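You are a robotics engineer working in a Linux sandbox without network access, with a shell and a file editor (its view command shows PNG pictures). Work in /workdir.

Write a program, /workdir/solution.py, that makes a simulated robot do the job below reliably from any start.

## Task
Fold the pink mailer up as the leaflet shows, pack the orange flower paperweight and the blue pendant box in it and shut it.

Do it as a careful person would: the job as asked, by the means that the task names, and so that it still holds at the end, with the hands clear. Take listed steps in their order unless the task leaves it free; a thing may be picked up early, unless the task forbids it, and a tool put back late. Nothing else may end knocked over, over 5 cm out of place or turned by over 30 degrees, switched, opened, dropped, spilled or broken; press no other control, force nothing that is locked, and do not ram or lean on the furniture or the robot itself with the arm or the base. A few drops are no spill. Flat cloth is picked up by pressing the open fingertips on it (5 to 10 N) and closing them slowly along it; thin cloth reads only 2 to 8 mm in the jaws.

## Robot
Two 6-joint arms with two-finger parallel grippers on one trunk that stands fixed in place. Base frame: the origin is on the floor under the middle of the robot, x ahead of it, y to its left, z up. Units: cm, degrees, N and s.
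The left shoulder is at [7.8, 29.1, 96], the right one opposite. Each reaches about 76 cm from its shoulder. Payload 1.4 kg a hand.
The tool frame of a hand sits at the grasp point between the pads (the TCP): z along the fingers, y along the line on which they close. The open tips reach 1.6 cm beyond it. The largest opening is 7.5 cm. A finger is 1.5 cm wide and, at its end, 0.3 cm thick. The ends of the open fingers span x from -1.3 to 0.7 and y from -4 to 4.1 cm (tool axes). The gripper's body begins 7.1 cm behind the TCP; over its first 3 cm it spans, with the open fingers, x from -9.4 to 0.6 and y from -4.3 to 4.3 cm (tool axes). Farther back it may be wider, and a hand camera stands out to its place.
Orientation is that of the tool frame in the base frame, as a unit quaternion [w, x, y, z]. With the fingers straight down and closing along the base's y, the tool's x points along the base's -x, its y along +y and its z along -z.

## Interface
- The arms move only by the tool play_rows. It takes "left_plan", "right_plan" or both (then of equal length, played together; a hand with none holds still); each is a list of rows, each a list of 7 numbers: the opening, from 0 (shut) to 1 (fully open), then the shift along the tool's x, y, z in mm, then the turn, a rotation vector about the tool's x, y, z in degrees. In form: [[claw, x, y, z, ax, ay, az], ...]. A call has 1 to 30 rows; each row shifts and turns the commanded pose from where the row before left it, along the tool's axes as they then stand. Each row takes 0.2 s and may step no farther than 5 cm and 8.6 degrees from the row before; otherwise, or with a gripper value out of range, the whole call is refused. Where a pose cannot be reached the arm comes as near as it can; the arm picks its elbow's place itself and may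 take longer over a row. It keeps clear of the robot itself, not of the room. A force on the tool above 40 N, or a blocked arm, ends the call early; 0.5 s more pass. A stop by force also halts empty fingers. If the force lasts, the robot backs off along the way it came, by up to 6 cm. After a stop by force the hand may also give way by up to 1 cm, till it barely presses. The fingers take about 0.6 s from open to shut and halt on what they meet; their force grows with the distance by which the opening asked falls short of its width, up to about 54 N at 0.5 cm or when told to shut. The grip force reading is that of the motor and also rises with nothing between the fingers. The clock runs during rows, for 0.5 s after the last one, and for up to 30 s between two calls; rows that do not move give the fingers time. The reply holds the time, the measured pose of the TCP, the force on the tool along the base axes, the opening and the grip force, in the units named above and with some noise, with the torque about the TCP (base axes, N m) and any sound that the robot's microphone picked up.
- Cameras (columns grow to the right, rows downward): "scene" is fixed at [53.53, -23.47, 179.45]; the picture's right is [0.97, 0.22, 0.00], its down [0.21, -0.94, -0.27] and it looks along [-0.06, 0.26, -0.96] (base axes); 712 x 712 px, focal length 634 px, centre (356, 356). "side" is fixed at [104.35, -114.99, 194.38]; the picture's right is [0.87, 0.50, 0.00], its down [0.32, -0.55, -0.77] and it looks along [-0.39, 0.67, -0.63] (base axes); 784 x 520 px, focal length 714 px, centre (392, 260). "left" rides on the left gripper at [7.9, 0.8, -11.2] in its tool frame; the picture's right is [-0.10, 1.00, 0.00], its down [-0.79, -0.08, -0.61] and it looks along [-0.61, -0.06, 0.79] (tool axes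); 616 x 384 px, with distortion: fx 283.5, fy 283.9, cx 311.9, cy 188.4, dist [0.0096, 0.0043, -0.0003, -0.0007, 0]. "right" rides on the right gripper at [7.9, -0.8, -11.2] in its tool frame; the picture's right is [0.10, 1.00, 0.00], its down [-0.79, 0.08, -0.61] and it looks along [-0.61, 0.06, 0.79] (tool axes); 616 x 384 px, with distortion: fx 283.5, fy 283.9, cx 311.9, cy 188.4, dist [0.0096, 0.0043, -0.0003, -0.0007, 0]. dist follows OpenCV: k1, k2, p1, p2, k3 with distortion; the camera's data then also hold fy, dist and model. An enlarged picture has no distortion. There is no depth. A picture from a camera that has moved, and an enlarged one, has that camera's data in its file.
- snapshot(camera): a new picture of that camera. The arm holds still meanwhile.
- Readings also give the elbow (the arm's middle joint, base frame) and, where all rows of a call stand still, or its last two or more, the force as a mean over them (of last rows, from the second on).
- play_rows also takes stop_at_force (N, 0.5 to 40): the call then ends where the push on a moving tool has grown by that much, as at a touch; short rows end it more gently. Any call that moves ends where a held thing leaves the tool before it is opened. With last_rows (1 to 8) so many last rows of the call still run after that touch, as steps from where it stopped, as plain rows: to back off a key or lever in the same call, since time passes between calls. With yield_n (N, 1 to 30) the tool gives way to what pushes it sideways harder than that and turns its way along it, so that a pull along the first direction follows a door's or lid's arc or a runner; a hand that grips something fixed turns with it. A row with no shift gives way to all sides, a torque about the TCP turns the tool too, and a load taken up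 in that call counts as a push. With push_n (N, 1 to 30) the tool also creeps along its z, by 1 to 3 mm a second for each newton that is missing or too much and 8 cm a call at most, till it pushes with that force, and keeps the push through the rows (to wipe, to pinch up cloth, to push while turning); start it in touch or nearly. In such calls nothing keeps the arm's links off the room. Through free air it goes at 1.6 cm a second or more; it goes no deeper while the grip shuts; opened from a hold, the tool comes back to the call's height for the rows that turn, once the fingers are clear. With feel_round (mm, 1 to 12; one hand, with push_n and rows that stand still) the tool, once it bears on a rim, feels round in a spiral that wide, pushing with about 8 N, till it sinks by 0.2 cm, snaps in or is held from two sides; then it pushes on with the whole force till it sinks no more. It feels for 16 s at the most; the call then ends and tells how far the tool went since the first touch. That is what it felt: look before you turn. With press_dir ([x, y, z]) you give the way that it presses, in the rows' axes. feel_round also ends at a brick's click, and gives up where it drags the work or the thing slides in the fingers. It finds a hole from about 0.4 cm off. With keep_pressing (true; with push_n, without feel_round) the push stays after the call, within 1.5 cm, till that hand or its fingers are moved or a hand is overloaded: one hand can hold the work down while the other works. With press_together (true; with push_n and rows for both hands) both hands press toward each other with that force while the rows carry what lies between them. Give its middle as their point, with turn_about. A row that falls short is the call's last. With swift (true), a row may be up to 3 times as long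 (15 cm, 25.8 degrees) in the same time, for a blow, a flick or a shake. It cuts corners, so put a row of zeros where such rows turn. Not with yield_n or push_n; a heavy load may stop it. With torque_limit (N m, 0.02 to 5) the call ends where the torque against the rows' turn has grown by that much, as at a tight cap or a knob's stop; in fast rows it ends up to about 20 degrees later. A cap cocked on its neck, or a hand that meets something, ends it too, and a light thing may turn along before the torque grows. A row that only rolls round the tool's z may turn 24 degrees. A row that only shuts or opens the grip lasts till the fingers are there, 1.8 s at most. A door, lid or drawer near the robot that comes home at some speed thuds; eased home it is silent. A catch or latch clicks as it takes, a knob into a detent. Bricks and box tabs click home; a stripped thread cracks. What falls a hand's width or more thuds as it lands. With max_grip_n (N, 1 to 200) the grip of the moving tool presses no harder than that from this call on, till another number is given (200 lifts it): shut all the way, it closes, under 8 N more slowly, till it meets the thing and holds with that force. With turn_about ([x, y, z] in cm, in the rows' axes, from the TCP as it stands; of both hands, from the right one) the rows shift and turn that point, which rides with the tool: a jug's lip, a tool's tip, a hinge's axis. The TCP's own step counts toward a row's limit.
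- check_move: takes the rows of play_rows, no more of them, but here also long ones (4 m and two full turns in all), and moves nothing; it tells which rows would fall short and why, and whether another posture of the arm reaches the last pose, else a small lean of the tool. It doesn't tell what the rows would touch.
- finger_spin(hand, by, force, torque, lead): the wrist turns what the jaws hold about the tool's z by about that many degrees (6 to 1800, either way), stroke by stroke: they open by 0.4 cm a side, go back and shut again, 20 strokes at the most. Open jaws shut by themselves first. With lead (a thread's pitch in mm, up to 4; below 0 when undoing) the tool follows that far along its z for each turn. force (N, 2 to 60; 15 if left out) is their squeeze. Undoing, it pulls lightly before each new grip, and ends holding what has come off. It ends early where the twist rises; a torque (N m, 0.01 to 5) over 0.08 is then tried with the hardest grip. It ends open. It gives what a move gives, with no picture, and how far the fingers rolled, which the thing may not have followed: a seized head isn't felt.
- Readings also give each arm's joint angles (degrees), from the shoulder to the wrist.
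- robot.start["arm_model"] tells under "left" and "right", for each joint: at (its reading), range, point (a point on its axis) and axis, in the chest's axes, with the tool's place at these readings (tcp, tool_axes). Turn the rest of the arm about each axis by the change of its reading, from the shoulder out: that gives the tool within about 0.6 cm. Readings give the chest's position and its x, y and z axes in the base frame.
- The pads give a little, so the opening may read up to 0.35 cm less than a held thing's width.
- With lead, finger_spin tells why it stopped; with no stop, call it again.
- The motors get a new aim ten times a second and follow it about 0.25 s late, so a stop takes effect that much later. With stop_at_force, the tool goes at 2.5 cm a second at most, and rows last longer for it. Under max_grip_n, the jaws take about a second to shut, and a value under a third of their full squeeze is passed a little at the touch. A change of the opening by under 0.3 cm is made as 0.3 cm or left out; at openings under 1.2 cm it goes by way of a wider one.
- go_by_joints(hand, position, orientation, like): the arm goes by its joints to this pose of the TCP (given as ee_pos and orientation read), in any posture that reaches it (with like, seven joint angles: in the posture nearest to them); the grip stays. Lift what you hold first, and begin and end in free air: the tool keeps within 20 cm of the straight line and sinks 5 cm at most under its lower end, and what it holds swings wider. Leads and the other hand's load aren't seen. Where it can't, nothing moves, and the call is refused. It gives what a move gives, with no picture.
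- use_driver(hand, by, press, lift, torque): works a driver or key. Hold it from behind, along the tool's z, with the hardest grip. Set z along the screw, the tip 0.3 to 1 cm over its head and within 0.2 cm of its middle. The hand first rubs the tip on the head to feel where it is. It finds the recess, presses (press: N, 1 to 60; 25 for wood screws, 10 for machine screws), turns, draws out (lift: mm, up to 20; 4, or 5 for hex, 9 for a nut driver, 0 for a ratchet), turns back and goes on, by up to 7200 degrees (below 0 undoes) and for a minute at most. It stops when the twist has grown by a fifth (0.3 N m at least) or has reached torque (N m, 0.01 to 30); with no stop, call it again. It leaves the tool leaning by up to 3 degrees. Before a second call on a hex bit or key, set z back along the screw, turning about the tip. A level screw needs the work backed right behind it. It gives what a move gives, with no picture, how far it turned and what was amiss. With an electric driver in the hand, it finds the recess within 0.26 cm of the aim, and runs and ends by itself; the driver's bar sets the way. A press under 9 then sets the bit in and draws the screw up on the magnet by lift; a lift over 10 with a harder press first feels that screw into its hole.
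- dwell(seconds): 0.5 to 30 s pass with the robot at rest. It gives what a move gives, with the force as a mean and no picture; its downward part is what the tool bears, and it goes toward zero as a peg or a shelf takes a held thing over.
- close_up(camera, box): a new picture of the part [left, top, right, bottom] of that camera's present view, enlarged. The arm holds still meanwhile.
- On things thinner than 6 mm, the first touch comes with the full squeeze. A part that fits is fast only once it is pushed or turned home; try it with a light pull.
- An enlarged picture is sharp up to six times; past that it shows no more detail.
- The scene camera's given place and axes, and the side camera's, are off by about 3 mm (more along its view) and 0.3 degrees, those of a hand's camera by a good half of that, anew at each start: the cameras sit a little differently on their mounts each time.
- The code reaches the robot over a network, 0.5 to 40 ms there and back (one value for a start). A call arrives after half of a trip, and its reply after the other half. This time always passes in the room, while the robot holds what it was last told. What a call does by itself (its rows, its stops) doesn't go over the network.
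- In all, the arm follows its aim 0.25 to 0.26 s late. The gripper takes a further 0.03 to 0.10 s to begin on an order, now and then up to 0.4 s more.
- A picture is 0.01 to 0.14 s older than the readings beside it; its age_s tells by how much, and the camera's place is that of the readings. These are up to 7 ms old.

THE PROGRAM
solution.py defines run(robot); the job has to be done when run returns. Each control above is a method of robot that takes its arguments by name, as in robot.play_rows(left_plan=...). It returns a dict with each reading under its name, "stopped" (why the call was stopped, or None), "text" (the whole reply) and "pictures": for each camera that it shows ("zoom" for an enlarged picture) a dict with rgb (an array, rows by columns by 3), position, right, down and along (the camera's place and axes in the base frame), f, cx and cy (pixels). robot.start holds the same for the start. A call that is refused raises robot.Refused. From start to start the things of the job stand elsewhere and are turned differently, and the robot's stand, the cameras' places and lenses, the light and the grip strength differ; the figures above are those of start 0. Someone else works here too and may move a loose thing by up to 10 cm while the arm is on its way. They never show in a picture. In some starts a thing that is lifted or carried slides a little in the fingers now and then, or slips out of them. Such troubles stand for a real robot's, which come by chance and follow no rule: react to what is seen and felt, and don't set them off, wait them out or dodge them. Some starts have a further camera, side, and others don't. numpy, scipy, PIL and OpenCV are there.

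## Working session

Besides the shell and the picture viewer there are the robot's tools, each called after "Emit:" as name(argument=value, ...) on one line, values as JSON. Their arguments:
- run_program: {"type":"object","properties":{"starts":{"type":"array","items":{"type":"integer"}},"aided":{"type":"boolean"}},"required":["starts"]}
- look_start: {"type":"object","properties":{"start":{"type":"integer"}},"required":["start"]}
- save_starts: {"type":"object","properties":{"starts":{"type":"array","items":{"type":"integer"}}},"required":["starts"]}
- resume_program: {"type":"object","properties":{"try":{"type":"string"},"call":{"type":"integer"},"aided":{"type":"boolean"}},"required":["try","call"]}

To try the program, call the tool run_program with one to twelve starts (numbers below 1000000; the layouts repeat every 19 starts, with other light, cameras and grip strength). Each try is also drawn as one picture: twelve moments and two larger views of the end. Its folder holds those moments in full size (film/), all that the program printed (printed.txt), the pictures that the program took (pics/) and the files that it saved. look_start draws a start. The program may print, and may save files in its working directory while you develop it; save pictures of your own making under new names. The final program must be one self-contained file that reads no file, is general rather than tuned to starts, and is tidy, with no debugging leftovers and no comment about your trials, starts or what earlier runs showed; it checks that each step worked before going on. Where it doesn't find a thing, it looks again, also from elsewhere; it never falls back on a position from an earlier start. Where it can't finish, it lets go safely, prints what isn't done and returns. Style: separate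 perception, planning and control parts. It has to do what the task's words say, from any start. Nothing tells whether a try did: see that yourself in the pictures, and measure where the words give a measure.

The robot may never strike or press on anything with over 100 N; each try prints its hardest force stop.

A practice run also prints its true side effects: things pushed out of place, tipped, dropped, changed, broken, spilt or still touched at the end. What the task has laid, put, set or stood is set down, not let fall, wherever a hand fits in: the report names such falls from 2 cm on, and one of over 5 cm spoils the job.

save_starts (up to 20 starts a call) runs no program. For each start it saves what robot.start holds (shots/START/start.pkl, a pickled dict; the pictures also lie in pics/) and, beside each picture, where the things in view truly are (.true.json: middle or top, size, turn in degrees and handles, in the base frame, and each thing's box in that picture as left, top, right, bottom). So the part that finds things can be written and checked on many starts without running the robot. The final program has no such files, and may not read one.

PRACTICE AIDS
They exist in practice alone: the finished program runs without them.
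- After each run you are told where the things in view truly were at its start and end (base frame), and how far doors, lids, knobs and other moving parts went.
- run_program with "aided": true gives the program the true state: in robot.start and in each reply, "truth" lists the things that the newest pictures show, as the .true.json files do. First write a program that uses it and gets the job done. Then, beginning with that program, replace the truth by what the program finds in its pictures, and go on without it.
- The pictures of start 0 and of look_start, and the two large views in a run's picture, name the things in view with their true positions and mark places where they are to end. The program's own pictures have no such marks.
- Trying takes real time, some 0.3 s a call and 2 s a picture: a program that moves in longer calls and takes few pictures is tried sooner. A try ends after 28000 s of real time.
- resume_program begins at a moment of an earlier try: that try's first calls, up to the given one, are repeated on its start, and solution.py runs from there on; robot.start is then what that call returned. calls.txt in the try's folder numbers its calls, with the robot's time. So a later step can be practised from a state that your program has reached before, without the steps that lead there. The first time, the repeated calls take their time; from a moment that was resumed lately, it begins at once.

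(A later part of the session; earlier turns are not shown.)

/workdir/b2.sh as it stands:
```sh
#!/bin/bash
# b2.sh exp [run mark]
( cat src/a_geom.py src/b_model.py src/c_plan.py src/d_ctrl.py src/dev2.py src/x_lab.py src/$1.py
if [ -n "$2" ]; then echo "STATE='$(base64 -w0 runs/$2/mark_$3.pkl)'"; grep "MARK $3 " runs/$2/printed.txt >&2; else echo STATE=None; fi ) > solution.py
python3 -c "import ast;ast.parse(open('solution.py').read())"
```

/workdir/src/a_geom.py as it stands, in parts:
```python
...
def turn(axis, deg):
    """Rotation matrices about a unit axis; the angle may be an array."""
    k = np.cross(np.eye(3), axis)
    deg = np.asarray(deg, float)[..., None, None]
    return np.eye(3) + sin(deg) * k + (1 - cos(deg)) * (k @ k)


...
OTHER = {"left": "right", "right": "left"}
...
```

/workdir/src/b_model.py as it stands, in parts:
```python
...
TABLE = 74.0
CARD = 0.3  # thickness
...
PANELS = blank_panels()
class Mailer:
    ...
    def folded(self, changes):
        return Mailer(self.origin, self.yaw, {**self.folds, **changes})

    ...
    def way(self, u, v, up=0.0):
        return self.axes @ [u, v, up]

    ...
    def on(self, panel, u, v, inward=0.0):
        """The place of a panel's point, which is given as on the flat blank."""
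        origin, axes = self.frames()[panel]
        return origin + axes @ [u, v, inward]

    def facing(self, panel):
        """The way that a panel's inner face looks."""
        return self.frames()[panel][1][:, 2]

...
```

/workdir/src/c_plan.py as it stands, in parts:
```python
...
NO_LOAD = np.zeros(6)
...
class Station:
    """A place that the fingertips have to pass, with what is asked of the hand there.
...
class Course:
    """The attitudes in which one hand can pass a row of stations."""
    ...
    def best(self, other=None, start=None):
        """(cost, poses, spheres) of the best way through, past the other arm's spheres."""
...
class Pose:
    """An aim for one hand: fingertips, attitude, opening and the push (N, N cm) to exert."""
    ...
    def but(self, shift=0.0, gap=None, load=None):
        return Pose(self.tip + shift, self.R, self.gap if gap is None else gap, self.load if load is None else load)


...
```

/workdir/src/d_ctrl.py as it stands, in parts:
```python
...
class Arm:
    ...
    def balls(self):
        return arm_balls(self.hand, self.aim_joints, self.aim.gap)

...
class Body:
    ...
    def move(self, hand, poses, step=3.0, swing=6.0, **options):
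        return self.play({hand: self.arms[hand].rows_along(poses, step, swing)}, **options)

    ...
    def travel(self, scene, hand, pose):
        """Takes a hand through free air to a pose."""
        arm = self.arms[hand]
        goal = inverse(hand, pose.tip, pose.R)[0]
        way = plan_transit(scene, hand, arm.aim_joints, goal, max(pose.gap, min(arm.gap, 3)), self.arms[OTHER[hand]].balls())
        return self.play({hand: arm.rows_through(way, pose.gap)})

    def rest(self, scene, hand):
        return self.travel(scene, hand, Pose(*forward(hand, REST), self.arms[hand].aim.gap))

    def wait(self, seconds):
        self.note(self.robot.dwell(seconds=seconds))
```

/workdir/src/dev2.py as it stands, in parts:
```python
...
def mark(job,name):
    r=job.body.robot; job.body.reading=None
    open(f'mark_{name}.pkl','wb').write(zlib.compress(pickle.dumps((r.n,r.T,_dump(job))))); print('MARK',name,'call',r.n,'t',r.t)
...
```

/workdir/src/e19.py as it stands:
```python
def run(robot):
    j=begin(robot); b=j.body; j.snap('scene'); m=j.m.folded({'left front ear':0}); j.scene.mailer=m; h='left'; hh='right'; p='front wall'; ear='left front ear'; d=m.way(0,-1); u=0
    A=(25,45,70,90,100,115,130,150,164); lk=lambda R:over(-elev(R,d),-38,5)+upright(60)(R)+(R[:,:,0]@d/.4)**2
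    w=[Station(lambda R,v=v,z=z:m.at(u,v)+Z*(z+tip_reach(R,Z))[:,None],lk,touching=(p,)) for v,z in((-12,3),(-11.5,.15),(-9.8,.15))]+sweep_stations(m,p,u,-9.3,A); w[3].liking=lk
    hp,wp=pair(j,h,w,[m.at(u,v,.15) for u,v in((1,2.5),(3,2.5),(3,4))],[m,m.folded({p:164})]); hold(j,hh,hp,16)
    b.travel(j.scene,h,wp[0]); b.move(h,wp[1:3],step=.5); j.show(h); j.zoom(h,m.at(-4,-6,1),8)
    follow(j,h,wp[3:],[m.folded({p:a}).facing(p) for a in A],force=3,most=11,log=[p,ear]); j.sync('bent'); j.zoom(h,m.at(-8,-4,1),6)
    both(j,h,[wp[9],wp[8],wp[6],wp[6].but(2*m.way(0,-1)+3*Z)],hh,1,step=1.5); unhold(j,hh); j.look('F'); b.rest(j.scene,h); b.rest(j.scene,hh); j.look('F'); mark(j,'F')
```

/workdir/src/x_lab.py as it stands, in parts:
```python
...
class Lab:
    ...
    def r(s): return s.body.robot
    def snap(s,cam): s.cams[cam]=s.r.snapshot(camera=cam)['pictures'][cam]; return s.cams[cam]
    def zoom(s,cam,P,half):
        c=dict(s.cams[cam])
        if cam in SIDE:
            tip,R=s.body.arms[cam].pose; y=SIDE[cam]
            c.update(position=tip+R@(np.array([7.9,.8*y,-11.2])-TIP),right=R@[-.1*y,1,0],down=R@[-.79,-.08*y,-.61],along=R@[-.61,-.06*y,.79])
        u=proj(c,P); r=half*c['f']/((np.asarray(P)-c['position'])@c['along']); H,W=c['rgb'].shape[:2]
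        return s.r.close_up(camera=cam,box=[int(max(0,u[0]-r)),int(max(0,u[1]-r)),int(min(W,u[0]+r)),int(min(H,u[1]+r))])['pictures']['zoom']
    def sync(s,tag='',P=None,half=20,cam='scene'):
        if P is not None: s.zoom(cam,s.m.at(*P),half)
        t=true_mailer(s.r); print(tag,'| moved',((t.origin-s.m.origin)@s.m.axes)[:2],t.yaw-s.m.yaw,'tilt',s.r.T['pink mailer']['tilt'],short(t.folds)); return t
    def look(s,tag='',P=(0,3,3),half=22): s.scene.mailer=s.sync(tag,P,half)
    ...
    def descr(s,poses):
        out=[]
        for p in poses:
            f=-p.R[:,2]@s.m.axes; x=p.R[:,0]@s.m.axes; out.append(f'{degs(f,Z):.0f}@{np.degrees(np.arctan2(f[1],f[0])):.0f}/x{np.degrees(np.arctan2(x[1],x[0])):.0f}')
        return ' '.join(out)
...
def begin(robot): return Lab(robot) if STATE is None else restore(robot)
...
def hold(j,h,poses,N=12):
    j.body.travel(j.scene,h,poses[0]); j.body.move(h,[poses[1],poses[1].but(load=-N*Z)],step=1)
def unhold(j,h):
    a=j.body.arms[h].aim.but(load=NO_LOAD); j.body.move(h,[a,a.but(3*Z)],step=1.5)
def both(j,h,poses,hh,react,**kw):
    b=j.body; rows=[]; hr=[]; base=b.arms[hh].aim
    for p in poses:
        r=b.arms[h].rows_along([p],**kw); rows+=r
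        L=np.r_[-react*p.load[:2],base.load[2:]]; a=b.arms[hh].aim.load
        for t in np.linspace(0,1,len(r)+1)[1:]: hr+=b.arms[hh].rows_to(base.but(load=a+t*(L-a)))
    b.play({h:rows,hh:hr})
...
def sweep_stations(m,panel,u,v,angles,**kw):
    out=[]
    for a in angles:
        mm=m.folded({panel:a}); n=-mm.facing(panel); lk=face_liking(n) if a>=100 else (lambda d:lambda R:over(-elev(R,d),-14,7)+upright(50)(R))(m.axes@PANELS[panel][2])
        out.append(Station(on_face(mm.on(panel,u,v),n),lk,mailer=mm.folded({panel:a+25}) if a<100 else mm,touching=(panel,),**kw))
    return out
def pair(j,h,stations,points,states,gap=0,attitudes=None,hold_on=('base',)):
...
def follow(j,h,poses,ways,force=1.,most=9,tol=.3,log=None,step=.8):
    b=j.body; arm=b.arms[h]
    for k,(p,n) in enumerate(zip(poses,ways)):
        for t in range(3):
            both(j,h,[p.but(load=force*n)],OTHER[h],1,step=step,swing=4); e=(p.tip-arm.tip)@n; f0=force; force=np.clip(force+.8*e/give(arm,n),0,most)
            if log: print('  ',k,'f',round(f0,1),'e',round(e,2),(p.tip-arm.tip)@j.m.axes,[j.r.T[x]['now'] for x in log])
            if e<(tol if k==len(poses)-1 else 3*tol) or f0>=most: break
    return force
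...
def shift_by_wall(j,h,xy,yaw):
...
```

Emit:
resume_program(try="033_start9", call=137, aided=true)

```text
start 9: the program ran to its end; ended at 497 s after 54 calls; force stops 0; side effects: none; picture: runs/035_start9/film.png
truly, at the start (base frame, cm): pink mailer middle [41.8, 21.4, 74.1], turned -86.0 degrees; orange flower paperweight middle [52.8, -17.4, 76.2], turned -56.0 degrees; pink mailer inside top [42.2, 21.4, 74.3], turned -86.0 degrees; blue pendant box middle [61.5, -11.5, 76.1], turned -51.0 degrees; pink mailer front wall middle [34.1, 20.8, 74.1], turned to 0.0 degrees (shut 90.0, open 0.0); pink mailer left front ear middle [33.4, 31.5, 74.1], turned to -0.0 degrees (shut 90.0, open 0.0); pink mailer right front ear middle [35.0, 10.1, 74.1], turned to -0.0 degrees (shut 90.0, open 0.0); pink mailer left outer wall middle [41.0, 32.8, 74.1], turned to -0.0 degrees (shut 90.0, open 0.0); pink mailer right outer wall middle [42.7, 9.9, 74.1], turned to -0.0 degrees (shut 90.0, open 0.0); pink mailer left wall top middle [40.8, 35.8, 74.1], turned to -0.0 degrees (shut 90.0, open 0.0); pink mailer back wall middle [49.6, 21.9, 74.1], turned to -0.0 degrees (shut 90.0, open 0.0); pink mailer left inner wall middle [40.6, 38.7, 74.1], turned to -0.0 degrees (shut 90.0, open 0.0); pink mailer right wall top middle [42.9, 6.9, 74.1], turned to -0.0 degrees (shut 90.0, open 0.0); pink mailer left back ear middle [48.7, 32.6, 74.1], turned to 0.0 degrees (shut 90.0, open 0.0); pink mailer right back ear middle [50.3, 11.2, 74.1], turned to 0.0 degrees (shut 90.0, open 0.0); pink mailer right inner wall middle [43.1, 4.0, 74.1], turned to -0.0 degrees (shut 90.0, open 0.0)
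truly, at the end (base frame, cm): pink mailer middle [46.3, 13.3, 74.1], turned -84.0 degrees; orange flower paperweight middle [52.8, -17.4, 76.2], turned -56.0 degrees; pink mailer inside top [46.7, 13.3, 74.3], turned -84.0 degrees; blue pendant box middle [61.5, -11.5, 76.1], turned -51.0 degrees; pink mailer left front ear middle [40.1, 22.6, 77.2], turned to 50.7 degrees (shut 90.0, open 0.0); pink mailer left inner wall middle [44.4, 30.6, 74.2], turned to -0.0 degrees (shut 90.0, open 0.0); pink mailer left wall top middle [44.7, 27.7, 74.2], turned to 0.0 degrees (shut 90.0, open 0.0); pink mailer front wall middle [39.7, 12.5, 76.3], turned to 54.4 degrees (shut 90.0, open 0.0); pink mailer left outer wall middle [45.1, 24.7, 74.1], turned to -0.0 degrees (shut 90.0, open 0.0); pink mailer left back ear middle [52.8, 24.8, 74.2], turned to 0.0 degrees (shut 90.0, open 0.0)
truly, parts that move: pink mailer front wall turns from 90 (shut) to 0 (open) degrees: 0 at the start, 0 to 93.6 on the way, 54.4 at the end; pink mailer left front ear turns from 90 (shut) to 0 (open) degrees: -0 at the start, -0 to 50.8 on the way, 50.7 at the end; pink mailer right front ear turns from 90 (shut) to 0 (open) degrees: -0 at the start, -0 to -0 on the way, 0 at the end; pink mailer left outer wall turns from 90 (shut) to 0 (open) degrees: -0 at the start, -0 to -0 on the way, -0 at the end; pink mailer right outer wall turns from 90 (shut) to 0 (open) degrees: -0 at the start, -0 to 0.1 on the way, 0 at the end; pink mailer left wall top turns from 90 (shut) to 0 (open) degrees: -0 at the start, -0 to -0 on the way, 0 at the end; pink mailer back wall turns from 90 (shut) to 0 (open) degrees: -0 at the start, -0 to -0 on the way, 0 at the end; pink mailer left inner wall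 turns from 90 (shut) to 0 (open) degrees: -0 at the start, -0 to -0 on the way, -0 at the end
pair left [19.3 14.6  4.1] hold [3.   1.5  0.74] 48@-0/x-41 work 40@-90/x-180 40@-90/x-180 40@-90/x-180 40@-90/x-180 32@-90/x-180 32@-90/x-180 32@-90/x-180
 left tip [-0.23 -9.79  1.59] err [-0.23  0.01 -0.05] F [-2.23 -3.35  3.8 ] gap 0.0 43.9
10 93.5 93.6 rest 54.4 54.3
 | moved [0. 0.] 0.0 tilt 0 FW=54 LFE=51
30 93.5 93.6 rest 54.4 54.4
 | moved [0. 0.] 0.0 tilt 0 FW=54 LFE=51
60 93.5 93.6 rest 54.4 54.4
 | moved [0.01 0.1 ] -1.0 tilt 0 FW=54 LFE=51
120 93.4 93.5 rest 54.4 54.4
 | moved [0.02 0.2 ] -1.0 tilt 0 FW=54 LFE=51
F | moved [0.02 0.2 ] -1.0 tilt 0 FW=54 LFE=51
MARK F call 191 t 0
```

```bash
cd /workdir
python3 -c "
from PIL import Image
im=Image.open('pics/top.png'); print(im.size)"
```

```text
(1920, 1800)
```

View /workdir/pics/top.png

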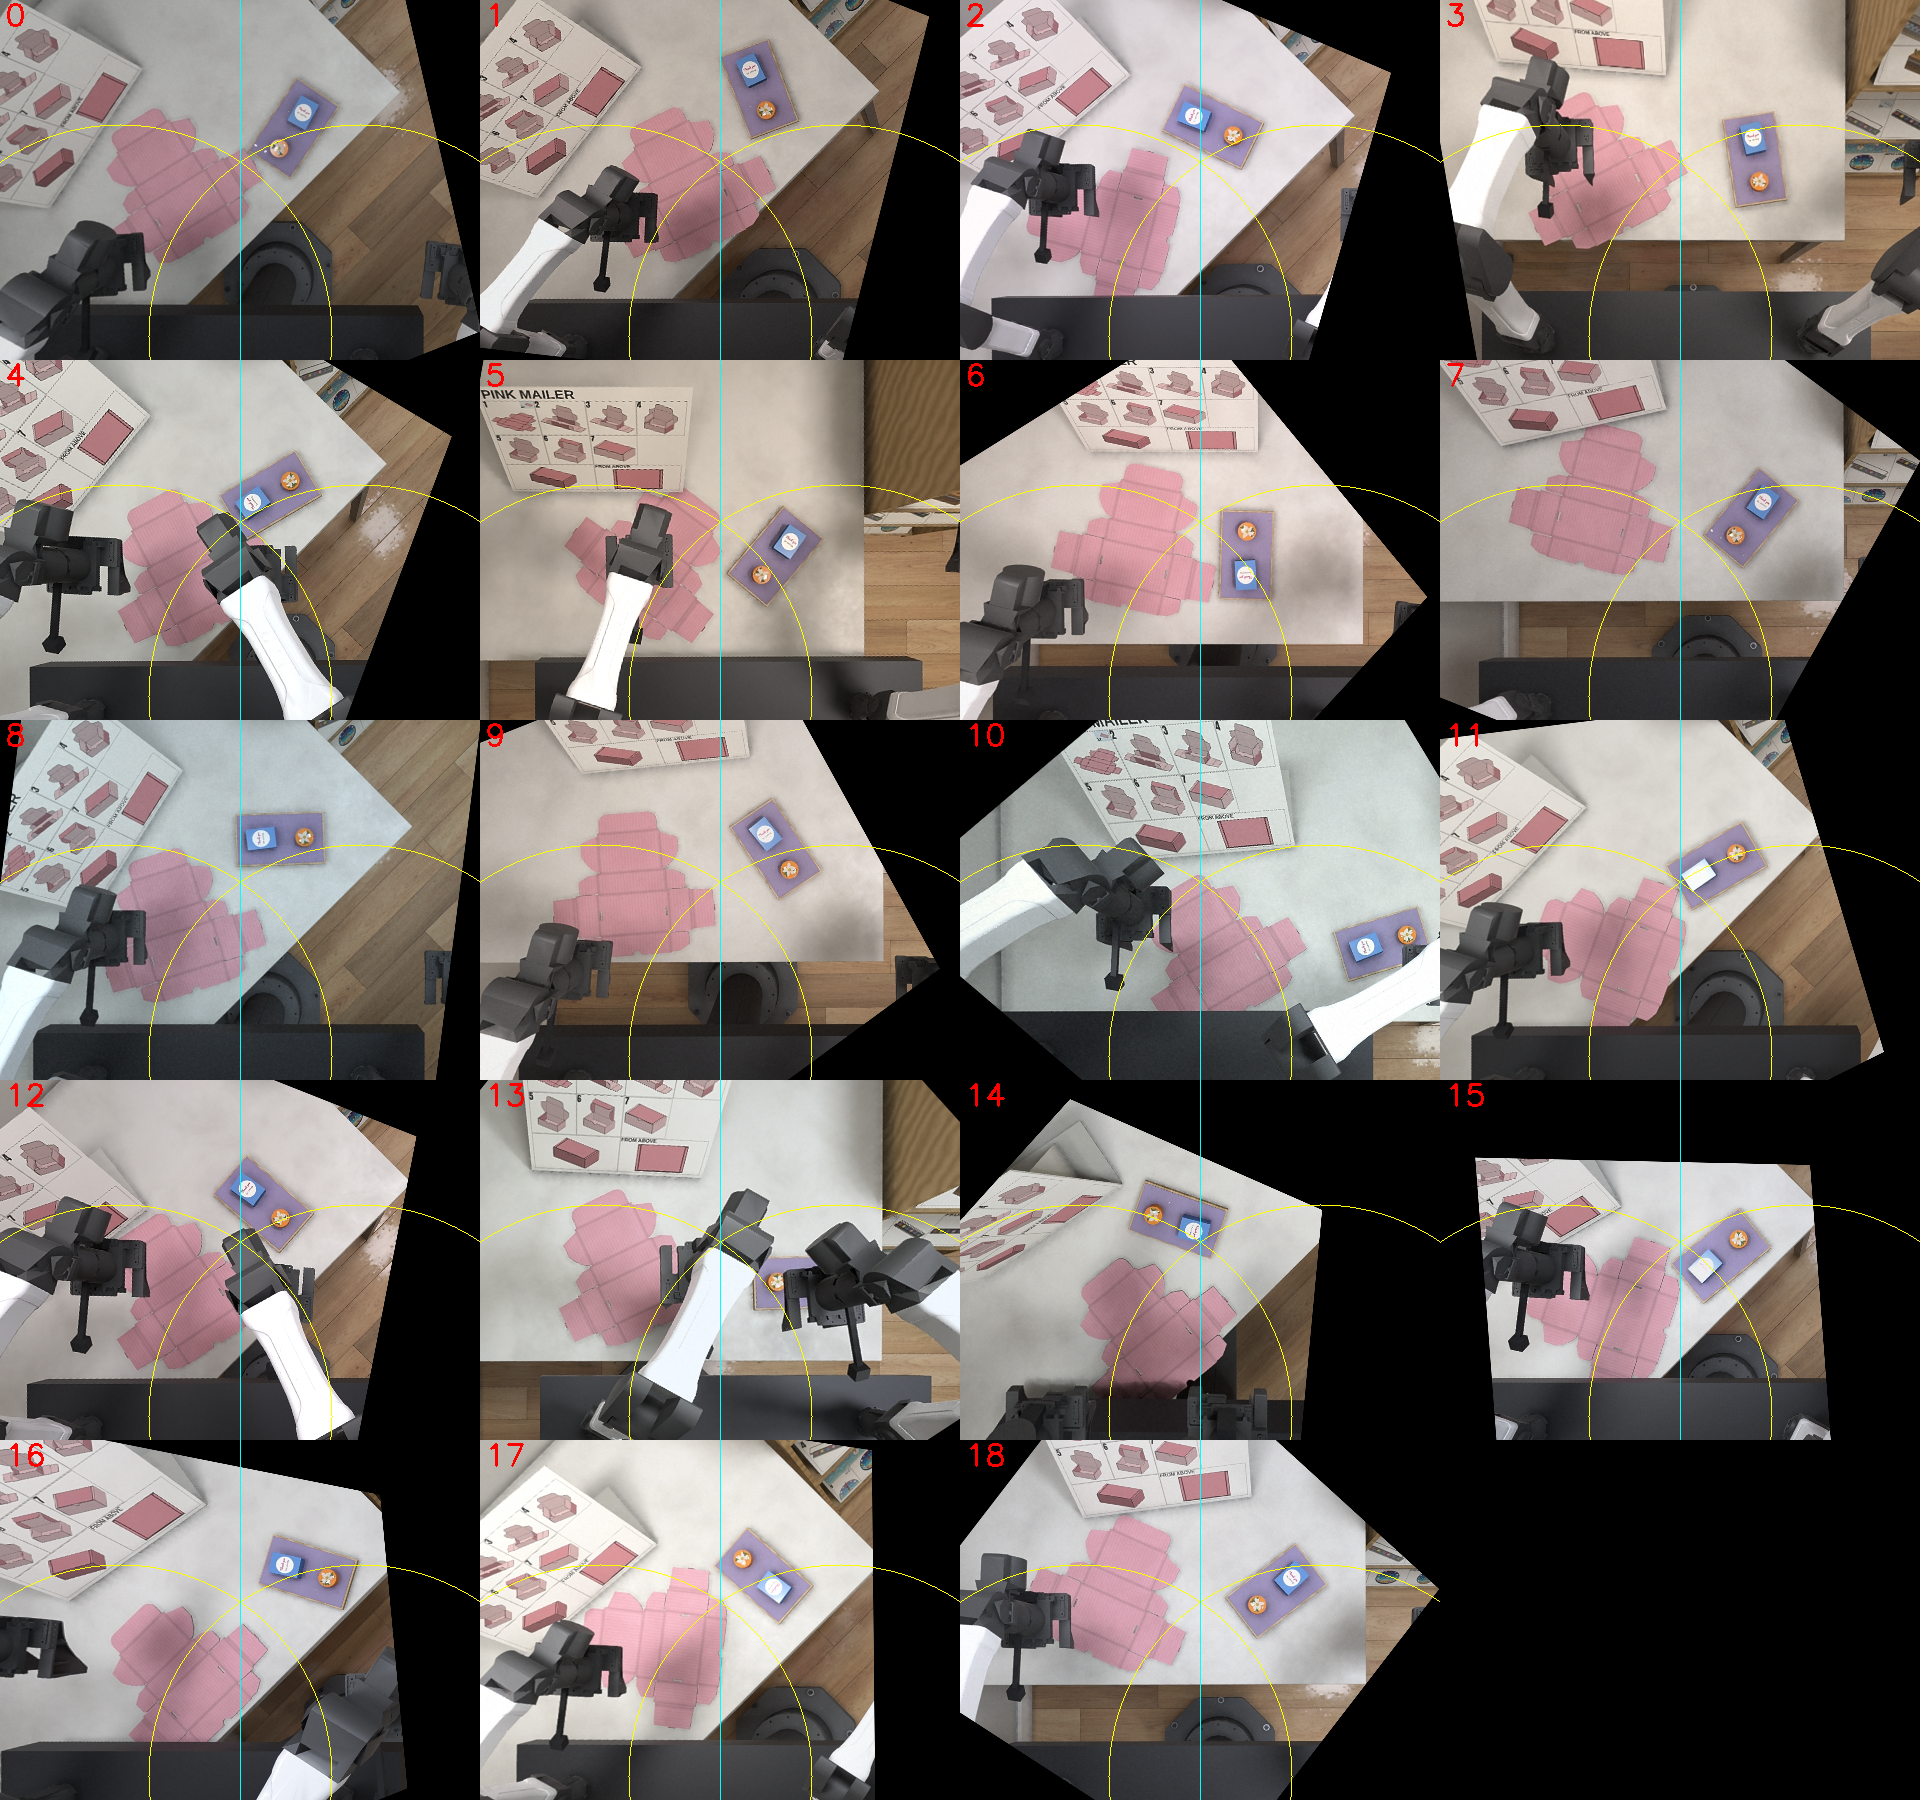

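```bash
cd /workdir && cat >> src/x_lab.py <<'EOF'
def straddle_plan(j,h,panel,u,v,top=32,g=7.4):
    m=j.m; d=m.axes@PANELS[panel][2]; ax=np.cross(d,Z); E=m.on(panel,u,v)*[1,1,0]+(TABLE+CARD)*Z; P=E-d*(g-.5)
    A=np.array([turn(d,t)@np.c_[x,np.cross(-Z,x),-Z] for t in range(-30,31,6) for x in (ax,-ax)])
    out=lambda R:R[...,1]*np.sign(R[...,1]@d)[...,None]
    place=lambda z:lambda R:P+out(R)*g/2+Z*(z+.55*np.abs(R[...,2,0]))[...,None]
    lk=lambda R:(R[...,2,0]/.3)**2; T=tuple(PANELS)
    st=[Station(place(z),lk,g,touching=T,steady=60,turned=turn(ax,a)) for z,a in((2.5,-2.5),(0,-2.5),(0,top/2),(0,top),(3,top))]
    c,p,_=Course(j.scene,h,st,A).best(j.body.arms[OTHER[h]].balls(),j.body.arms[h].aim_joints); return c,p,P,d,ax
def straddle(j,h,panel,u,v,top=32,N=22,G=13,da=2.5,log=True,hold_s=3):
    b=j.body; arm=b.arms[h]; c,wp,P,d,ax=straddle_plan(j,h,panel,u,v,top); print('straddle',panel,h,round(c,1),j.descr(wp[1:4:2])); assert c<40
    def note(t):
        tip,R=arm.pose; o=R[:,1]*np.sign(R[:,1]@d); i=tip-o*arm.gap/2-P
        if log: print('  ',t,'inner',round(i@d,2),round(i[2],2),'roll',round(np.degrees(np.arcsin(o[2])),1),'gap',arm.gap,arm.grip,'F',round(arm.force@d,1),arm.force[2],'ang',j.r.T[panel]['now'])
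    low=wp[1]; b.travel(j.scene,h,wp[0]); b.move(h,[low.but(.4*Z),low.but(load=-4*Z),low.but(load=-N*Z)],step=1); note('down')
    low=low.but(gap=0); b.move(h,[low.but(load=-N*Z)]*3,max_grip_n=G); note('shut')
    def at(a,share=1):
        T=turn(ax,a); tip=P+T@(low.tip-P); F=-N*Z; return Pose(tip,T@low.R,0,np.r_[F,share*np.cross(P-tip,F)])
    b.move(h,[at(0,k) for k in(.3,.6,.8,1)]); note('shift')
    for part in np.array_split(np.arange(da,top+2.6,da),5 if log else 1): b.move(h,[at(a) for a in part]); note(part[-1])
    if hold_s: b.wait(hold_s)
    a=arm.aim; b.move(h,[a.but(gap=7.5)]*3,max_grip_n=200); note('open'); b.move(h,[a.but(gap=7.5,load=NO_LOAD),wp[-1].but(gap=7.5)],step=1.5); note('up')
EOF
cat > src/e22.py <<'EOF'
def run(robot):
    j=begin(robot); b=j.body; j.snap('scene'); j.look('0'); m=j.m
    straddle(j,'left','front wall',-3.5,-10.37); j.look('F',(0,-5,1),14)
    straddle(j,'left','left inner wall',-19.88,-2.5); j.look('L',(-12,0,1),12)
    b.rest(j.scene,'left'); j.look('all'); mark(j,'A')
EOF
./b2.sh e22 021_start9 flat
```

```text
MARK flat call 41 t 0
```

Emit:
resume_program(try="021_start9", call=41, aided=true)

```text
start 9: the program ran to its end; ended at 114 s after 30 calls; force stops 0; side effects: none; picture: runs/036_start9/film.png
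truly, at the start (base frame, cm): pink mailer middle [41.8, 21.4, 74.1], turned -86.0 degrees; orange flower paperweight middle [52.8, -17.4, 76.2], turned -56.0 degrees; pink mailer inside top [42.2, 21.4, 74.3], turned -86.0 degrees; blue pendant box middle [61.5, -11.5, 76.1], turned -51.0 degrees; pink mailer front wall middle [34.1, 20.8, 74.1], turned to 0.0 degrees (shut 90.0, open 0.0); pink mailer left front ear middle [33.4, 31.5, 74.1], turned to -0.0 degrees (shut 90.0, open 0.0); pink mailer right front ear middle [35.0, 10.1, 74.1], turned to -0.0 degrees (shut 90.0, open 0.0); pink mailer left outer wall middle [41.0, 32.8, 74.1], turned to -0.0 degrees (shut 90.0, open 0.0); pink mailer right outer wall middle [42.7, 9.9, 74.1], turned to -0.0 degrees (shut 90.0, open 0.0); pink mailer left wall top middle [40.8, 35.8, 74.1], turned to -0.0 degrees (shut 90.0, open 0.0); pink mailer back wall middle [49.6, 21.9, 74.1], turned to -0.0 degrees (shut 90.0, open 0.0); pink mailer left inner wall middle [40.6, 38.7, 74.1], turned to -0.0 degrees (shut 90.0, open 0.0); pink mailer right wall top middle [42.9, 6.9, 74.1], turned to -0.0 degrees (shut 90.0, open 0.0); pink mailer left back ear middle [48.7, 32.6, 74.1], turned to 0.0 degrees (shut 90.0, open 0.0); pink mailer right back ear middle [50.3, 11.2, 74.1], turned to 0.0 degrees (shut 90.0, open 0.0); pink mailer right inner wall middle [43.1, 4.0, 74.1], turned to -0.0 degrees (shut 90.0, open 0.0)
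truly, at the end (base frame, cm): pink mailer middle [44.4, 13.3, 74.2], turned -78.0 degrees; orange flower paperweight middle [52.8, -17.4, 76.2], turned -56.0 degrees; pink mailer inside top [44.8, 13.4, 74.3], turned -78.0 degrees; blue pendant box middle [61.5, -11.5, 76.1], turned -51.0 degrees; pink mailer left front ear middle [34.8, 22.2, 74.6], turned to 0.0 degrees (shut 90.0, open 0.0); pink mailer left inner wall middle [40.9, 30.3, 74.4], turned to 3.5 degrees (shut 90.0, open 0.0); pink mailer left wall top middle [41.5, 27.5, 74.2], turned to 0.8 degrees (shut 90.0, open 0.0); pink mailer left outer wall middle [42.1, 24.5, 74.2], turned to -0.0 degrees (shut 90.0, open 0.0); pink mailer front wall middle [36.8, 11.7, 74.6], turned to 10.2 degrees (shut 90.0, open 0.0); pink mailer left back ear middle [49.7, 25.3, 74.2], turned to 0.0 degrees (shut 90.0, open 0.0)
truly, parts that move: pink mailer front wall turns from 90 (shut) to 0 (open) degrees: 0 at the start, 0 to 27.3 on the way, 10.2 at the end; pink mailer left front ear turns from 90 (shut) to 0 (open) degrees: -0 at the start, -0 to -0 on the way, 0 at the end; pink mailer right front ear turns from 90 (shut) to 0 (open) degrees: -0 at the start, -0 to -0 on the way, 0 at the end; pink mailer left outer wall turns from 90 (shut) to 0 (open) degrees: -0 at the start, -0.1 to 0.1 on the way, -0 at the end; pink mailer right outer wall turns from 90 (shut) to 0 (open) degrees: -0 at the start, -0 to 0.4 on the way, 0.1 at the end; pink mailer left wall top turns from 90 (shut) to 0 (open) degrees: -0 at the start, -0 to 13.7 on the way, 0.8 at the end; pink mailer back wall turns from 90 (shut) to 0 (open) degrees: -0 at the start, -0 to -0 on the way, -0 at the end; pink mailer left inner wall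 turns from 90 (shut) to 0 (open) degrees: -0 at the start, -0.1 to 14.4 on the way, 3.5 at the end
0 | moved [0. 0.] 0.0 tilt 0 
straddle front wall left 3.6 12@-168/x179 34@112/x-174
   down inner 0.76 -0.23 roll -1.3 gap 7.38 0.1 F 1.6 26.3 ang 0.0
   shut inner 1.3 -0.32 roll -1.3 gap 6.44 10.9 F -0.4 25.9 ang -0.0
   shift inner 1.6 -0.45 roll -0.7 gap 6.44 10.8 F -2.0 25.7 ang 0.0
   7.5 inner 1.01 -0.22 roll 5.9 gap 6.41 9.3 F 3.4 23.5 ang 9.2
   15.0 inner 1.01 -0.21 roll 13.1 gap 6.29 11.9 F 4.1 21.0 ang 18.2
   22.5 inner 1.12 -0.19 roll 20.8 gap 6.08 8.9 F 4.7 21.6 ang 27.3
   27.5 inner 1.62 -0.18 roll 25.4 gap 4.4 0.1 F 3.3 19.8 ang 10.2
   32.5 inner 1.8 -0.17 roll 28.9 gap 2.59 0.0 F 3.1 17.7 ang 10.2
   open inner 2.04 -0.21 roll 35.1 gap 7.36 0.1 F -2.6 21.1 ang 10.2
   up inner -0.13 2.55 roll 31.9 gap 7.48 0.0 F 0.8 -3.4 ang 10.2
F | moved [ 0.39 -0.07] 1.0 tilt 0 FW=10
straddle left inner wall left 0.6 2@-180/x-90 32@0/x-90
   down inner 0.28 -0.39 roll -1.7 gap 7.43 0.0 F -2.8 24.9 ang -0.0
   shut inner 0.61 -0.37 roll -1.7 gap 6.87 9.1 F 0.1 24.8 ang -0.1
   shift inner 0.67 -0.4 roll -1.5 gap 6.87 9.2 F -1.2 25.6 ang -0.1
   7.5 inner 0.38 -0.35 roll 5.2 gap 6.83 15.8 F 1.7 21.8 ang 4.8
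   15.0 inner 0.3 -0.29 roll 11.8 gap 6.78 12.2 F 2.5 23.4 ang 9.4
   22.5 inner 0.19 -0.27 roll 19.5 gap 6.69 7.3 F 2.8 22.1 ang 14.4
   27.5 inner 0.98 -0.26 roll 25.4 gap 5.38 0.0 F 1.1 19.0 ang 3.5
   32.5 inner 1.37 -0.25 roll 28.9 gap 2.8 0.0 F 0.6 17.1 ang 3.5
   open inner 1.72 -0.28 roll 35.0 gap 7.38 0.1 F 2.2 19.8 ang 3.5
   up inner 0.05 2.74 roll 32.0 gap 7.5 0.0 F 2.0 -3.5 ang 3.5
L | moved [0.41 0.53] 1.0 tilt 0 FW=10 LIW=4
all | moved [0. 0.] 0.0 tilt 0 FW=10 LIW=4
MARK A call 71 t 0
```

```bash
cd /workdir && cat > src/e22.py <<'EOF'
def run(robot):
    j=begin(robot); b=j.body; j.snap('scene'); j.look('0'); m=j.m
    straddle(j,'left','front wall',-3.5,-10.37,N=28,G=22); j.look('F',(0,-5,1),14)
    straddle(j,'left','left inner wall',-19.88,-2.5,da=7,top=40); j.look('L',(-12,0,1),12)
    b.rest(j.scene,'left')
    straddle(j,'right','right inner wall',19.88,-2.5,N=28,G=22,top=40); j.look('R',(12,0,1),12)
    b.rest(j.scene,'right'); j.look('all'); mark(j,'A')
EOF
./b2.sh e22 021_start9 flat
```

```text
MARK flat call 41 t 0
```

Emit:
resume_program(try="021_start9", call=41, aided=true)

```text
start 9: the program ran to its end; ended at 145 s after 44 calls; force stops 0; side effects: none; picture: runs/037_start9/film.png
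truly, at the start (base frame, cm): pink mailer middle [41.8, 21.4, 74.1], turned -86.0 degrees; orange flower paperweight middle [52.8, -17.4, 76.2], turned -56.0 degrees; pink mailer inside top [42.2, 21.4, 74.3], turned -86.0 degrees; blue pendant box middle [61.5, -11.5, 76.1], turned -51.0 degrees; pink mailer front wall middle [34.1, 20.8, 74.1], turned to 0.0 degrees (shut 90.0, open 0.0); pink mailer left front ear middle [33.4, 31.5, 74.1], turned to -0.0 degrees (shut 90.0, open 0.0); pink mailer right front ear middle [35.0, 10.1, 74.1], turned to -0.0 degrees (shut 90.0, open 0.0); pink mailer left outer wall middle [41.0, 32.8, 74.1], turned to -0.0 degrees (shut 90.0, open 0.0); pink mailer right outer wall middle [42.7, 9.9, 74.1], turned to -0.0 degrees (shut 90.0, open 0.0); pink mailer left wall top middle [40.8, 35.8, 74.1], turned to -0.0 degrees (shut 90.0, open 0.0); pink mailer back wall middle [49.6, 21.9, 74.1], turned to -0.0 degrees (shut 90.0, open 0.0); pink mailer left inner wall middle [40.6, 38.7, 74.1], turned to -0.0 degrees (shut 90.0, open 0.0); pink mailer right wall top middle [42.9, 6.9, 74.1], turned to -0.0 degrees (shut 90.0, open 0.0); pink mailer left back ear middle [48.7, 32.6, 74.1], turned to 0.0 degrees (shut 90.0, open 0.0); pink mailer right back ear middle [50.3, 11.2, 74.1], turned to 0.0 degrees (shut 90.0, open 0.0); pink mailer right inner wall middle [43.1, 4.0, 74.1], turned to -0.0 degrees (shut 90.0, open 0.0)
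truly, at the end (base frame, cm): pink mailer middle [44.6, 14.4, 74.2], turned -78.0 degrees; orange flower paperweight middle [52.8, -17.4, 76.2], turned -56.0 degrees; pink mailer inside top [45.0, 14.5, 74.3], turned -78.0 degrees; blue pendant box middle [61.5, -11.5, 76.1], turned -51.0 degrees; pink mailer left front ear middle [34.9, 23.3, 74.7], turned to 0.0 degrees (shut 90.0, open 0.0); pink mailer left inner wall middle [40.9, 31.4, 74.3], turned to 2.9 degrees (shut 90.0, open 0.0); pink mailer left wall top middle [41.5, 28.6, 74.2], turned to 0.6 degrees (shut 90.0, open 0.0); pink mailer left outer wall middle [42.1, 25.7, 74.2], turned to -0.0 degrees (shut 90.0, open 0.0); pink mailer front wall middle [37.1, 12.8, 74.7], turned to 12.0 degrees (shut 90.0, open 0.0); pink mailer left back ear middle [49.8, 26.6, 74.2], turned to 0.0 degrees (shut 90.0, open 0.0)
truly, parts that move: pink mailer front wall turns from 90 (shut) to 0 (open) degrees: 0 at the start, 0 to 34.9 on the way, 12 at the end; pink mailer left front ear turns from 90 (shut) to 0 (open) degrees: -0 at the start, -0 to -0 on the way, 0 at the end; pink mailer right front ear turns from 90 (shut) to 0 (open) degrees: -0 at the start, -0 to -0 on the way, 0 at the end; pink mailer left outer wall turns from 90 (shut) to 0 (open) degrees: -0 at the start, -0.1 to -0 on the way, -0 at the end; pink mailer right outer wall turns from 90 (shut) to 0 (open) degrees: -0 at the start, -0.1 to 0.1 on the way, 0 at the end; pink mailer left wall top turns from 90 (shut) to 0 (open) degrees: -0 at the start, -0 to 12.8 on the way, 0.6 at the end; pink mailer back wall turns from 90 (shut) to 0 (open) degrees: -0 at the start, -0 to -0 on the way, -0 at the end; pink mailer left inner wall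 turns from 90 (shut) to 0 (open) degrees: -0 at the start, -0.1 to 13.8 on the way, 2.9 at the end
0 | moved [0. 0.] 0.0 tilt 0 
straddle front wall left 3.6 12@-168/x179 34@112/x-174
   down inner 1.19 -0.69 roll -0.5 gap 7.38 0.1 F -0.9 28.4 ang 0.0
   shut inner 1.82 -0.69 roll -0.7 gap 6.23 21.2 F 0.0 28.5 ang 0.0
   shift inner 2.06 -0.77 roll -0.3 gap 6.23 21.0 F -0.2 29.4 ang 0.0
   7.5 inner 1.7 -0.66 roll 7.0 gap 6.2 19.5 F 2.8 27.1 ang 9.4
   15.0 inner 1.94 -0.29 roll 14.7 gap 5.47 12.7 F 2.4 26.3 ang 17.9
   22.5 inner 2.33 -0.25 roll 22.0 gap 5.0 17.6 F 3.1 26.2 ang 24.1
   27.5 inner 2.43 -0.21 roll 27.0 gap 4.84 22.1 F 4.5 26.1 ang 29.3
   32.5 inner 2.34 -0.22 roll 32.0 gap 4.84 22.2 F 4.0 25.3 ang 34.6
   open inner 2.25 -0.36 roll 35.0 gap 7.36 0.0 F 5.6 27.3 ang 11.8
   up inner -0.24 2.6 roll 31.5 gap 7.5 0.1 F 0.6 -3.2 ang 11.9
F | moved [0.27 0.97] 1.0 tilt 0 FW=12
straddle left inner wall left 0.6 2@-180/x-90 40@0/x-90
   down inner 0.34 -0.44 roll -1.7 gap 7.48 0.0 F -2.3 24.7 ang 0.0
   shut inner 0.61 -0.41 roll -1.8 gap 6.94 10.4 F -1.2 24.7 ang -0.1
   shift inner 0.65 -0.42 roll -1.4 gap 6.94 10.4 F -0.6 24.7 ang -0.1
   14.0 inner 0.36 -0.3 roll 11.6 gap 6.79 11.0 F 1.7 21.0 ang 9.1
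   21.0 inner 0.4 -0.27 roll 18.6 gap 6.57 8.9 F 1.7 21.9 ang 13.8
   28.0 inner 0.64 -0.27 roll 25.2 gap 5.28 0.1 F 0.6 18.7 ang 2.9
   35.0 inner 1.05 -0.25 roll 30.5 gap 2.73 0.1 F 0.3 16.6 ang 2.9
   42.0 inner 1.4 -0.24 roll 35.8 gap 0.08 0.1 F 1.1 14.7 ang 2.9
   open inner 1.03 -0.32 roll 42.5 gap 7.34 0.0 F 4.1 20.5 ang 2.9
   up inner 0.31 2.97 roll 40.8 gap 7.46 0.1 F 0.7 -3.9 ang 2.9
L | moved [-0.47  0.19] 0.0 tilt 0 FW=12 LIW=3
straddle right inner wall right 13.4 30@-86/x-91 48@-138/x-70
   down inner 0.39 -1.33 roll -1.4 gap 7.36 0.0 F -1.6 26.6 ang -0.0
   shut inner 1.59 -1.36 roll -1.6 gap 5.63 18.8 F 1.3 27.6 ang -0.4
   shift inner 1.83 -1.42 roll -0.9 gap 5.63 18.7 F -0.1 27.8 ang -0.4
   10.0 inner 1.97 -1.28 roll 9.7 gap 5.28 19.3 F 1.6 26.3 ang 9.8
   20.0 inner 2.3 -0.88 roll 20.1 gap 4.63 21.5 F -0.6 25.8 ang 22.9
   27.5 inner 2.12 -0.68 roll 26.5 gap 4.63 22.1 F 2.3 27.5 ang 29.5
   35.0 inner 1.88 -0.58 roll 33.2 gap 4.63 21.3 F 1.9 26.3 ang 36.7
   42.5 inner 1.71 -0.5 roll 40.4 gap 4.63 21.4 F 3.7 27.0 ang 44.3
   open inner 1.71 -0.71 roll 44.0 gap 7.32 0.0 F 1.7 27.2 ang 16.6
   up inner 0.5 3.23 roll 41.4 gap 7.5 0.0 F 0.7 -3.2 ang 16.6
R | moved [-0.06 -0.29] 1.0 tilt 0 FW=12 RIW=17 LIW=3
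all | moved [0. 0.] 0.0 tilt 0 FW=12 RIW=17 LIW=3
MARK A call 85 t 0
```

```bash
cd /workdir
sed -i "s/m=j.m.folded({'left front ear':0}); j.scene.mailer=m;/m=j.m;/" src/e19.py && ./b2.sh e19 037_start9 A
```

```text
MARK A call 85 t 0
```

Emit:
resume_program(try="037_start9", call=85, aided=true)

```text
start 9: the program ran to its end; ended at 183 s after 24 calls; force stops 0; side effects: none; picture: runs/038_start9/film.png
truly, at the start (base frame, cm): pink mailer middle [41.8, 21.4, 74.1], turned -86.0 degrees; orange flower paperweight middle [52.8, -17.4, 76.2], turned -56.0 degrees; pink mailer inside top [42.2, 21.4, 74.3], turned -86.0 degrees; blue pendant box middle [61.5, -11.5, 76.1], turned -51.0 degrees; pink mailer front wall middle [34.1, 20.8, 74.1], turned to 0.0 degrees (shut 90.0, open 0.0); pink mailer left front ear middle [33.4, 31.5, 74.1], turned to -0.0 degrees (shut 90.0, open 0.0); pink mailer right front ear middle [35.0, 10.1, 74.1], turned to -0.0 degrees (shut 90.0, open 0.0); pink mailer left outer wall middle [41.0, 32.8, 74.1], turned to -0.0 degrees (shut 90.0, open 0.0); pink mailer right outer wall middle [42.7, 9.9, 74.1], turned to -0.0 degrees (shut 90.0, open 0.0); pink mailer left wall top middle [40.8, 35.8, 74.1], turned to -0.0 degrees (shut 90.0, open 0.0); pink mailer back wall middle [49.6, 21.9, 74.1], turned to -0.0 degrees (shut 90.0, open 0.0); pink mailer left inner wall middle [40.6, 38.7, 74.1], turned to -0.0 degrees (shut 90.0, open 0.0); pink mailer right wall top middle [42.9, 6.9, 74.1], turned to -0.0 degrees (shut 90.0, open 0.0); pink mailer left back ear middle [48.7, 32.6, 74.1], turned to 0.0 degrees (shut 90.0, open 0.0); pink mailer right back ear middle [50.3, 11.2, 74.1], turned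 to 0.0 degrees (shut 90.0, open 0.0); pink mailer right inner wall middle [43.1, 4.0, 74.1], turned to -0.0 degrees (shut 90.0, open 0.0)
truly, at the end (base frame, cm): pink mailer middle [44.6, 14.4, 74.2], turned -78.0 degrees; orange flower paperweight middle [52.8, -17.4, 76.2], turned -56.0 degrees; pink mailer inside top [45.0, 14.5, 74.3], turned -78.0 degrees; blue pendant box middle [61.5, -11.5, 76.1], turned -51.0 degrees; pink mailer left front ear middle [36.1, 23.4, 76.5], turned to -19.8 degrees (shut 90.0, open 0.0); pink mailer left inner wall middle [40.8, 31.4, 74.3], turned to 2.9 degrees (shut 90.0, open 0.0); pink mailer left wall top middle [41.5, 28.6, 74.2], turned to 0.6 degrees (shut 90.0, open 0.0); pink mailer left outer wall middle [42.1, 25.7, 74.2], turned to -0.0 degrees (shut 90.0, open 0.0); pink mailer front wall middle [39.1, 13.2, 76.7], turned to 78.9 degrees (shut 90.0, open 0.0); pink mailer left back ear middle [49.8, 26.6, 74.2], turned to 0.0 degrees (shut 90.0, open 0.0)
truly, parts that move: pink mailer front wall turns from 90 (shut) to 0 (open) degrees: 0 at the start, 0 to 149.5 on the way, 78.9 at the end; pink mailer left front ear turns from 90 (shut) to 0 (open) degrees: -0 at the start, -35.7 to -0 on the way, -19.8 at the end; pink mailer right front ear turns from 90 (shut) to 0 (open) degrees: -0 at the start, -35.7 to -0 on the way, -19.8 at the end; pink mailer left outer wall turns from 90 (shut) to 0 (open) degrees: -0 at the start, -0.1 to -0 on the way, -0 at the end; pink mailer right outer wall turns from 90 (shut) to 0 (open) degrees: -0 at the start, -0.1 to 0.1 on the way, 0 at the end; pink mailer left wall top turns from 90 (shut) to 0 (open) degrees: -0 at the start, -0 to 12.8 on the way, 0.6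 at the end; pink mailer back wall turns from 90 (shut) to 0 (open) degrees: -0 at the start, -0 to -0 on the way, 0 at the end; pink mailer left inner wall turns from 90 (shut) to 0 (open) degrees: -0 at the start, -0.1 to 13.8 on the way, 2.9 at the end
pair left [42.7 35.9  6.8] hold [1.   2.5  0.57] 64@-10/x-96 work 40@-75/x-177 40@-75/x-177 40@-90/x-180 40@-90/x-180 24@-90/x-180 16@-120/x179 16@-120/x179 16@-120/x179 16@-120/x179 16@-120/x179 24@-135/x177 24@-135/x177
 left tip [ -0.81 -10.38   0.18] err [-0.81 -0.58 -0.11] F [ 4.22 -3.25 -1.5 ] gap 0.0 41.7
   0 f 3 e 0.74 [0.86 0.92 0.39] [22.3, 0.0]
   1 f 4.2 e 0.92 [0.93 0.99 0.31] [38.6, 0.0]
   1 f 5.4 e 0.64 [0.94 0.82 0.09] [41.0, 0.0]
   2 f 6.2 e -1.87 [ 0.86 -1.76 -0.65] [92.8, 0.0]
   3 f 4.3 e -0.63 [ 0.72 -0.63 -0.18] [97.5, 0.0]
   4 f 3.5 e -0.05 [ 0.7  -0.07 -0.12] [99.6, 0.0]
   5 f 3.5 e 0.1 [ 0.7   0.09 -0.04] [112.7, 0.0]
   6 f 3.6 e 0.2 [ 0.71  0.2  -0.06] [126.5, 0.0]
   7 f 4.3 e 0.8 [ 0.74  0.55 -0.61] [138.5, -5.8]
   8 f 9.6 e 1.12 [ 0.77  0.76 -0.95] [145.3, -21.1]
   8 f 11.0 e 0.8 [ 0.76  0.62 -0.66] [149.5, -35.5]
bent | moved [0. 0.] 0.0 tilt 0 FW=150 RFE=-36 RIW=17 LFE=-36 LIW=3
F | moved [0. 0.] 0.0 tilt 0 FW=79 RFE=-20 RIW=17 LFE=-20 LIW=3
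F | moved [0. 0.] 0.0 tilt 0 FW=79 RFE=-20 RIW=17 LFE=-20 LIW=3
MARK F call 109 t 0
```

```bash
cd /workdir
cat > src/e23.py <<'EOF'
def run(robot):
    j=begin(robot); b=j.body; j.snap('scene'); shift_by_wall(j,'left',(41.5,6),-88); b.rest(j.scene,'left'); j.look('shifted'); mark(j,'S')
    m=j.m; h='left'; hh='right'; p='front wall'; ear='left front ear'; d=m.way(0,-1); u=0
    A=(85,100,115,130,140,150,158,166)
    w=sweep_stations(m,p,u,-9.5,A); w.insert(0,Station(m.on(p,u,-9.5,-2)+3*Z,w[0].liking))
    hp,wp=pair(j,h,w,[m.at(u,v,.15) for u,v in((3,2.5),(5,2.5),(5,4))],[m,m.folded({p:164})]); hold(j,hh,hp,16)
    b.travel(j.scene,h,wp[0]); b.move(h,[wp[1].but(d)]); j.zoom(h,m.at(-4,-6,1),8)
    follow(j,h,wp[1:],[m.folded({p:a}).facing(p) for a in A],force=2,most=22,log=[p,ear]); j.sync('bent'); b.wait(12); j.sync('held'); j.zoom(h,m.at(-8,-4,1),6)
    both(j,h,[wp[6],wp[4],wp[2],wp[1].but(1.5*d),wp[0]],hh,1,step=1.5); unhold(j,hh); j.look('F'); b.rest(j.scene,h); b.rest(j.scene,hh); j.look('F'); mark(j,'F')
EOF
./b2.sh e23 038_start9 F
```

```text
MARK F call 109 t 0
```

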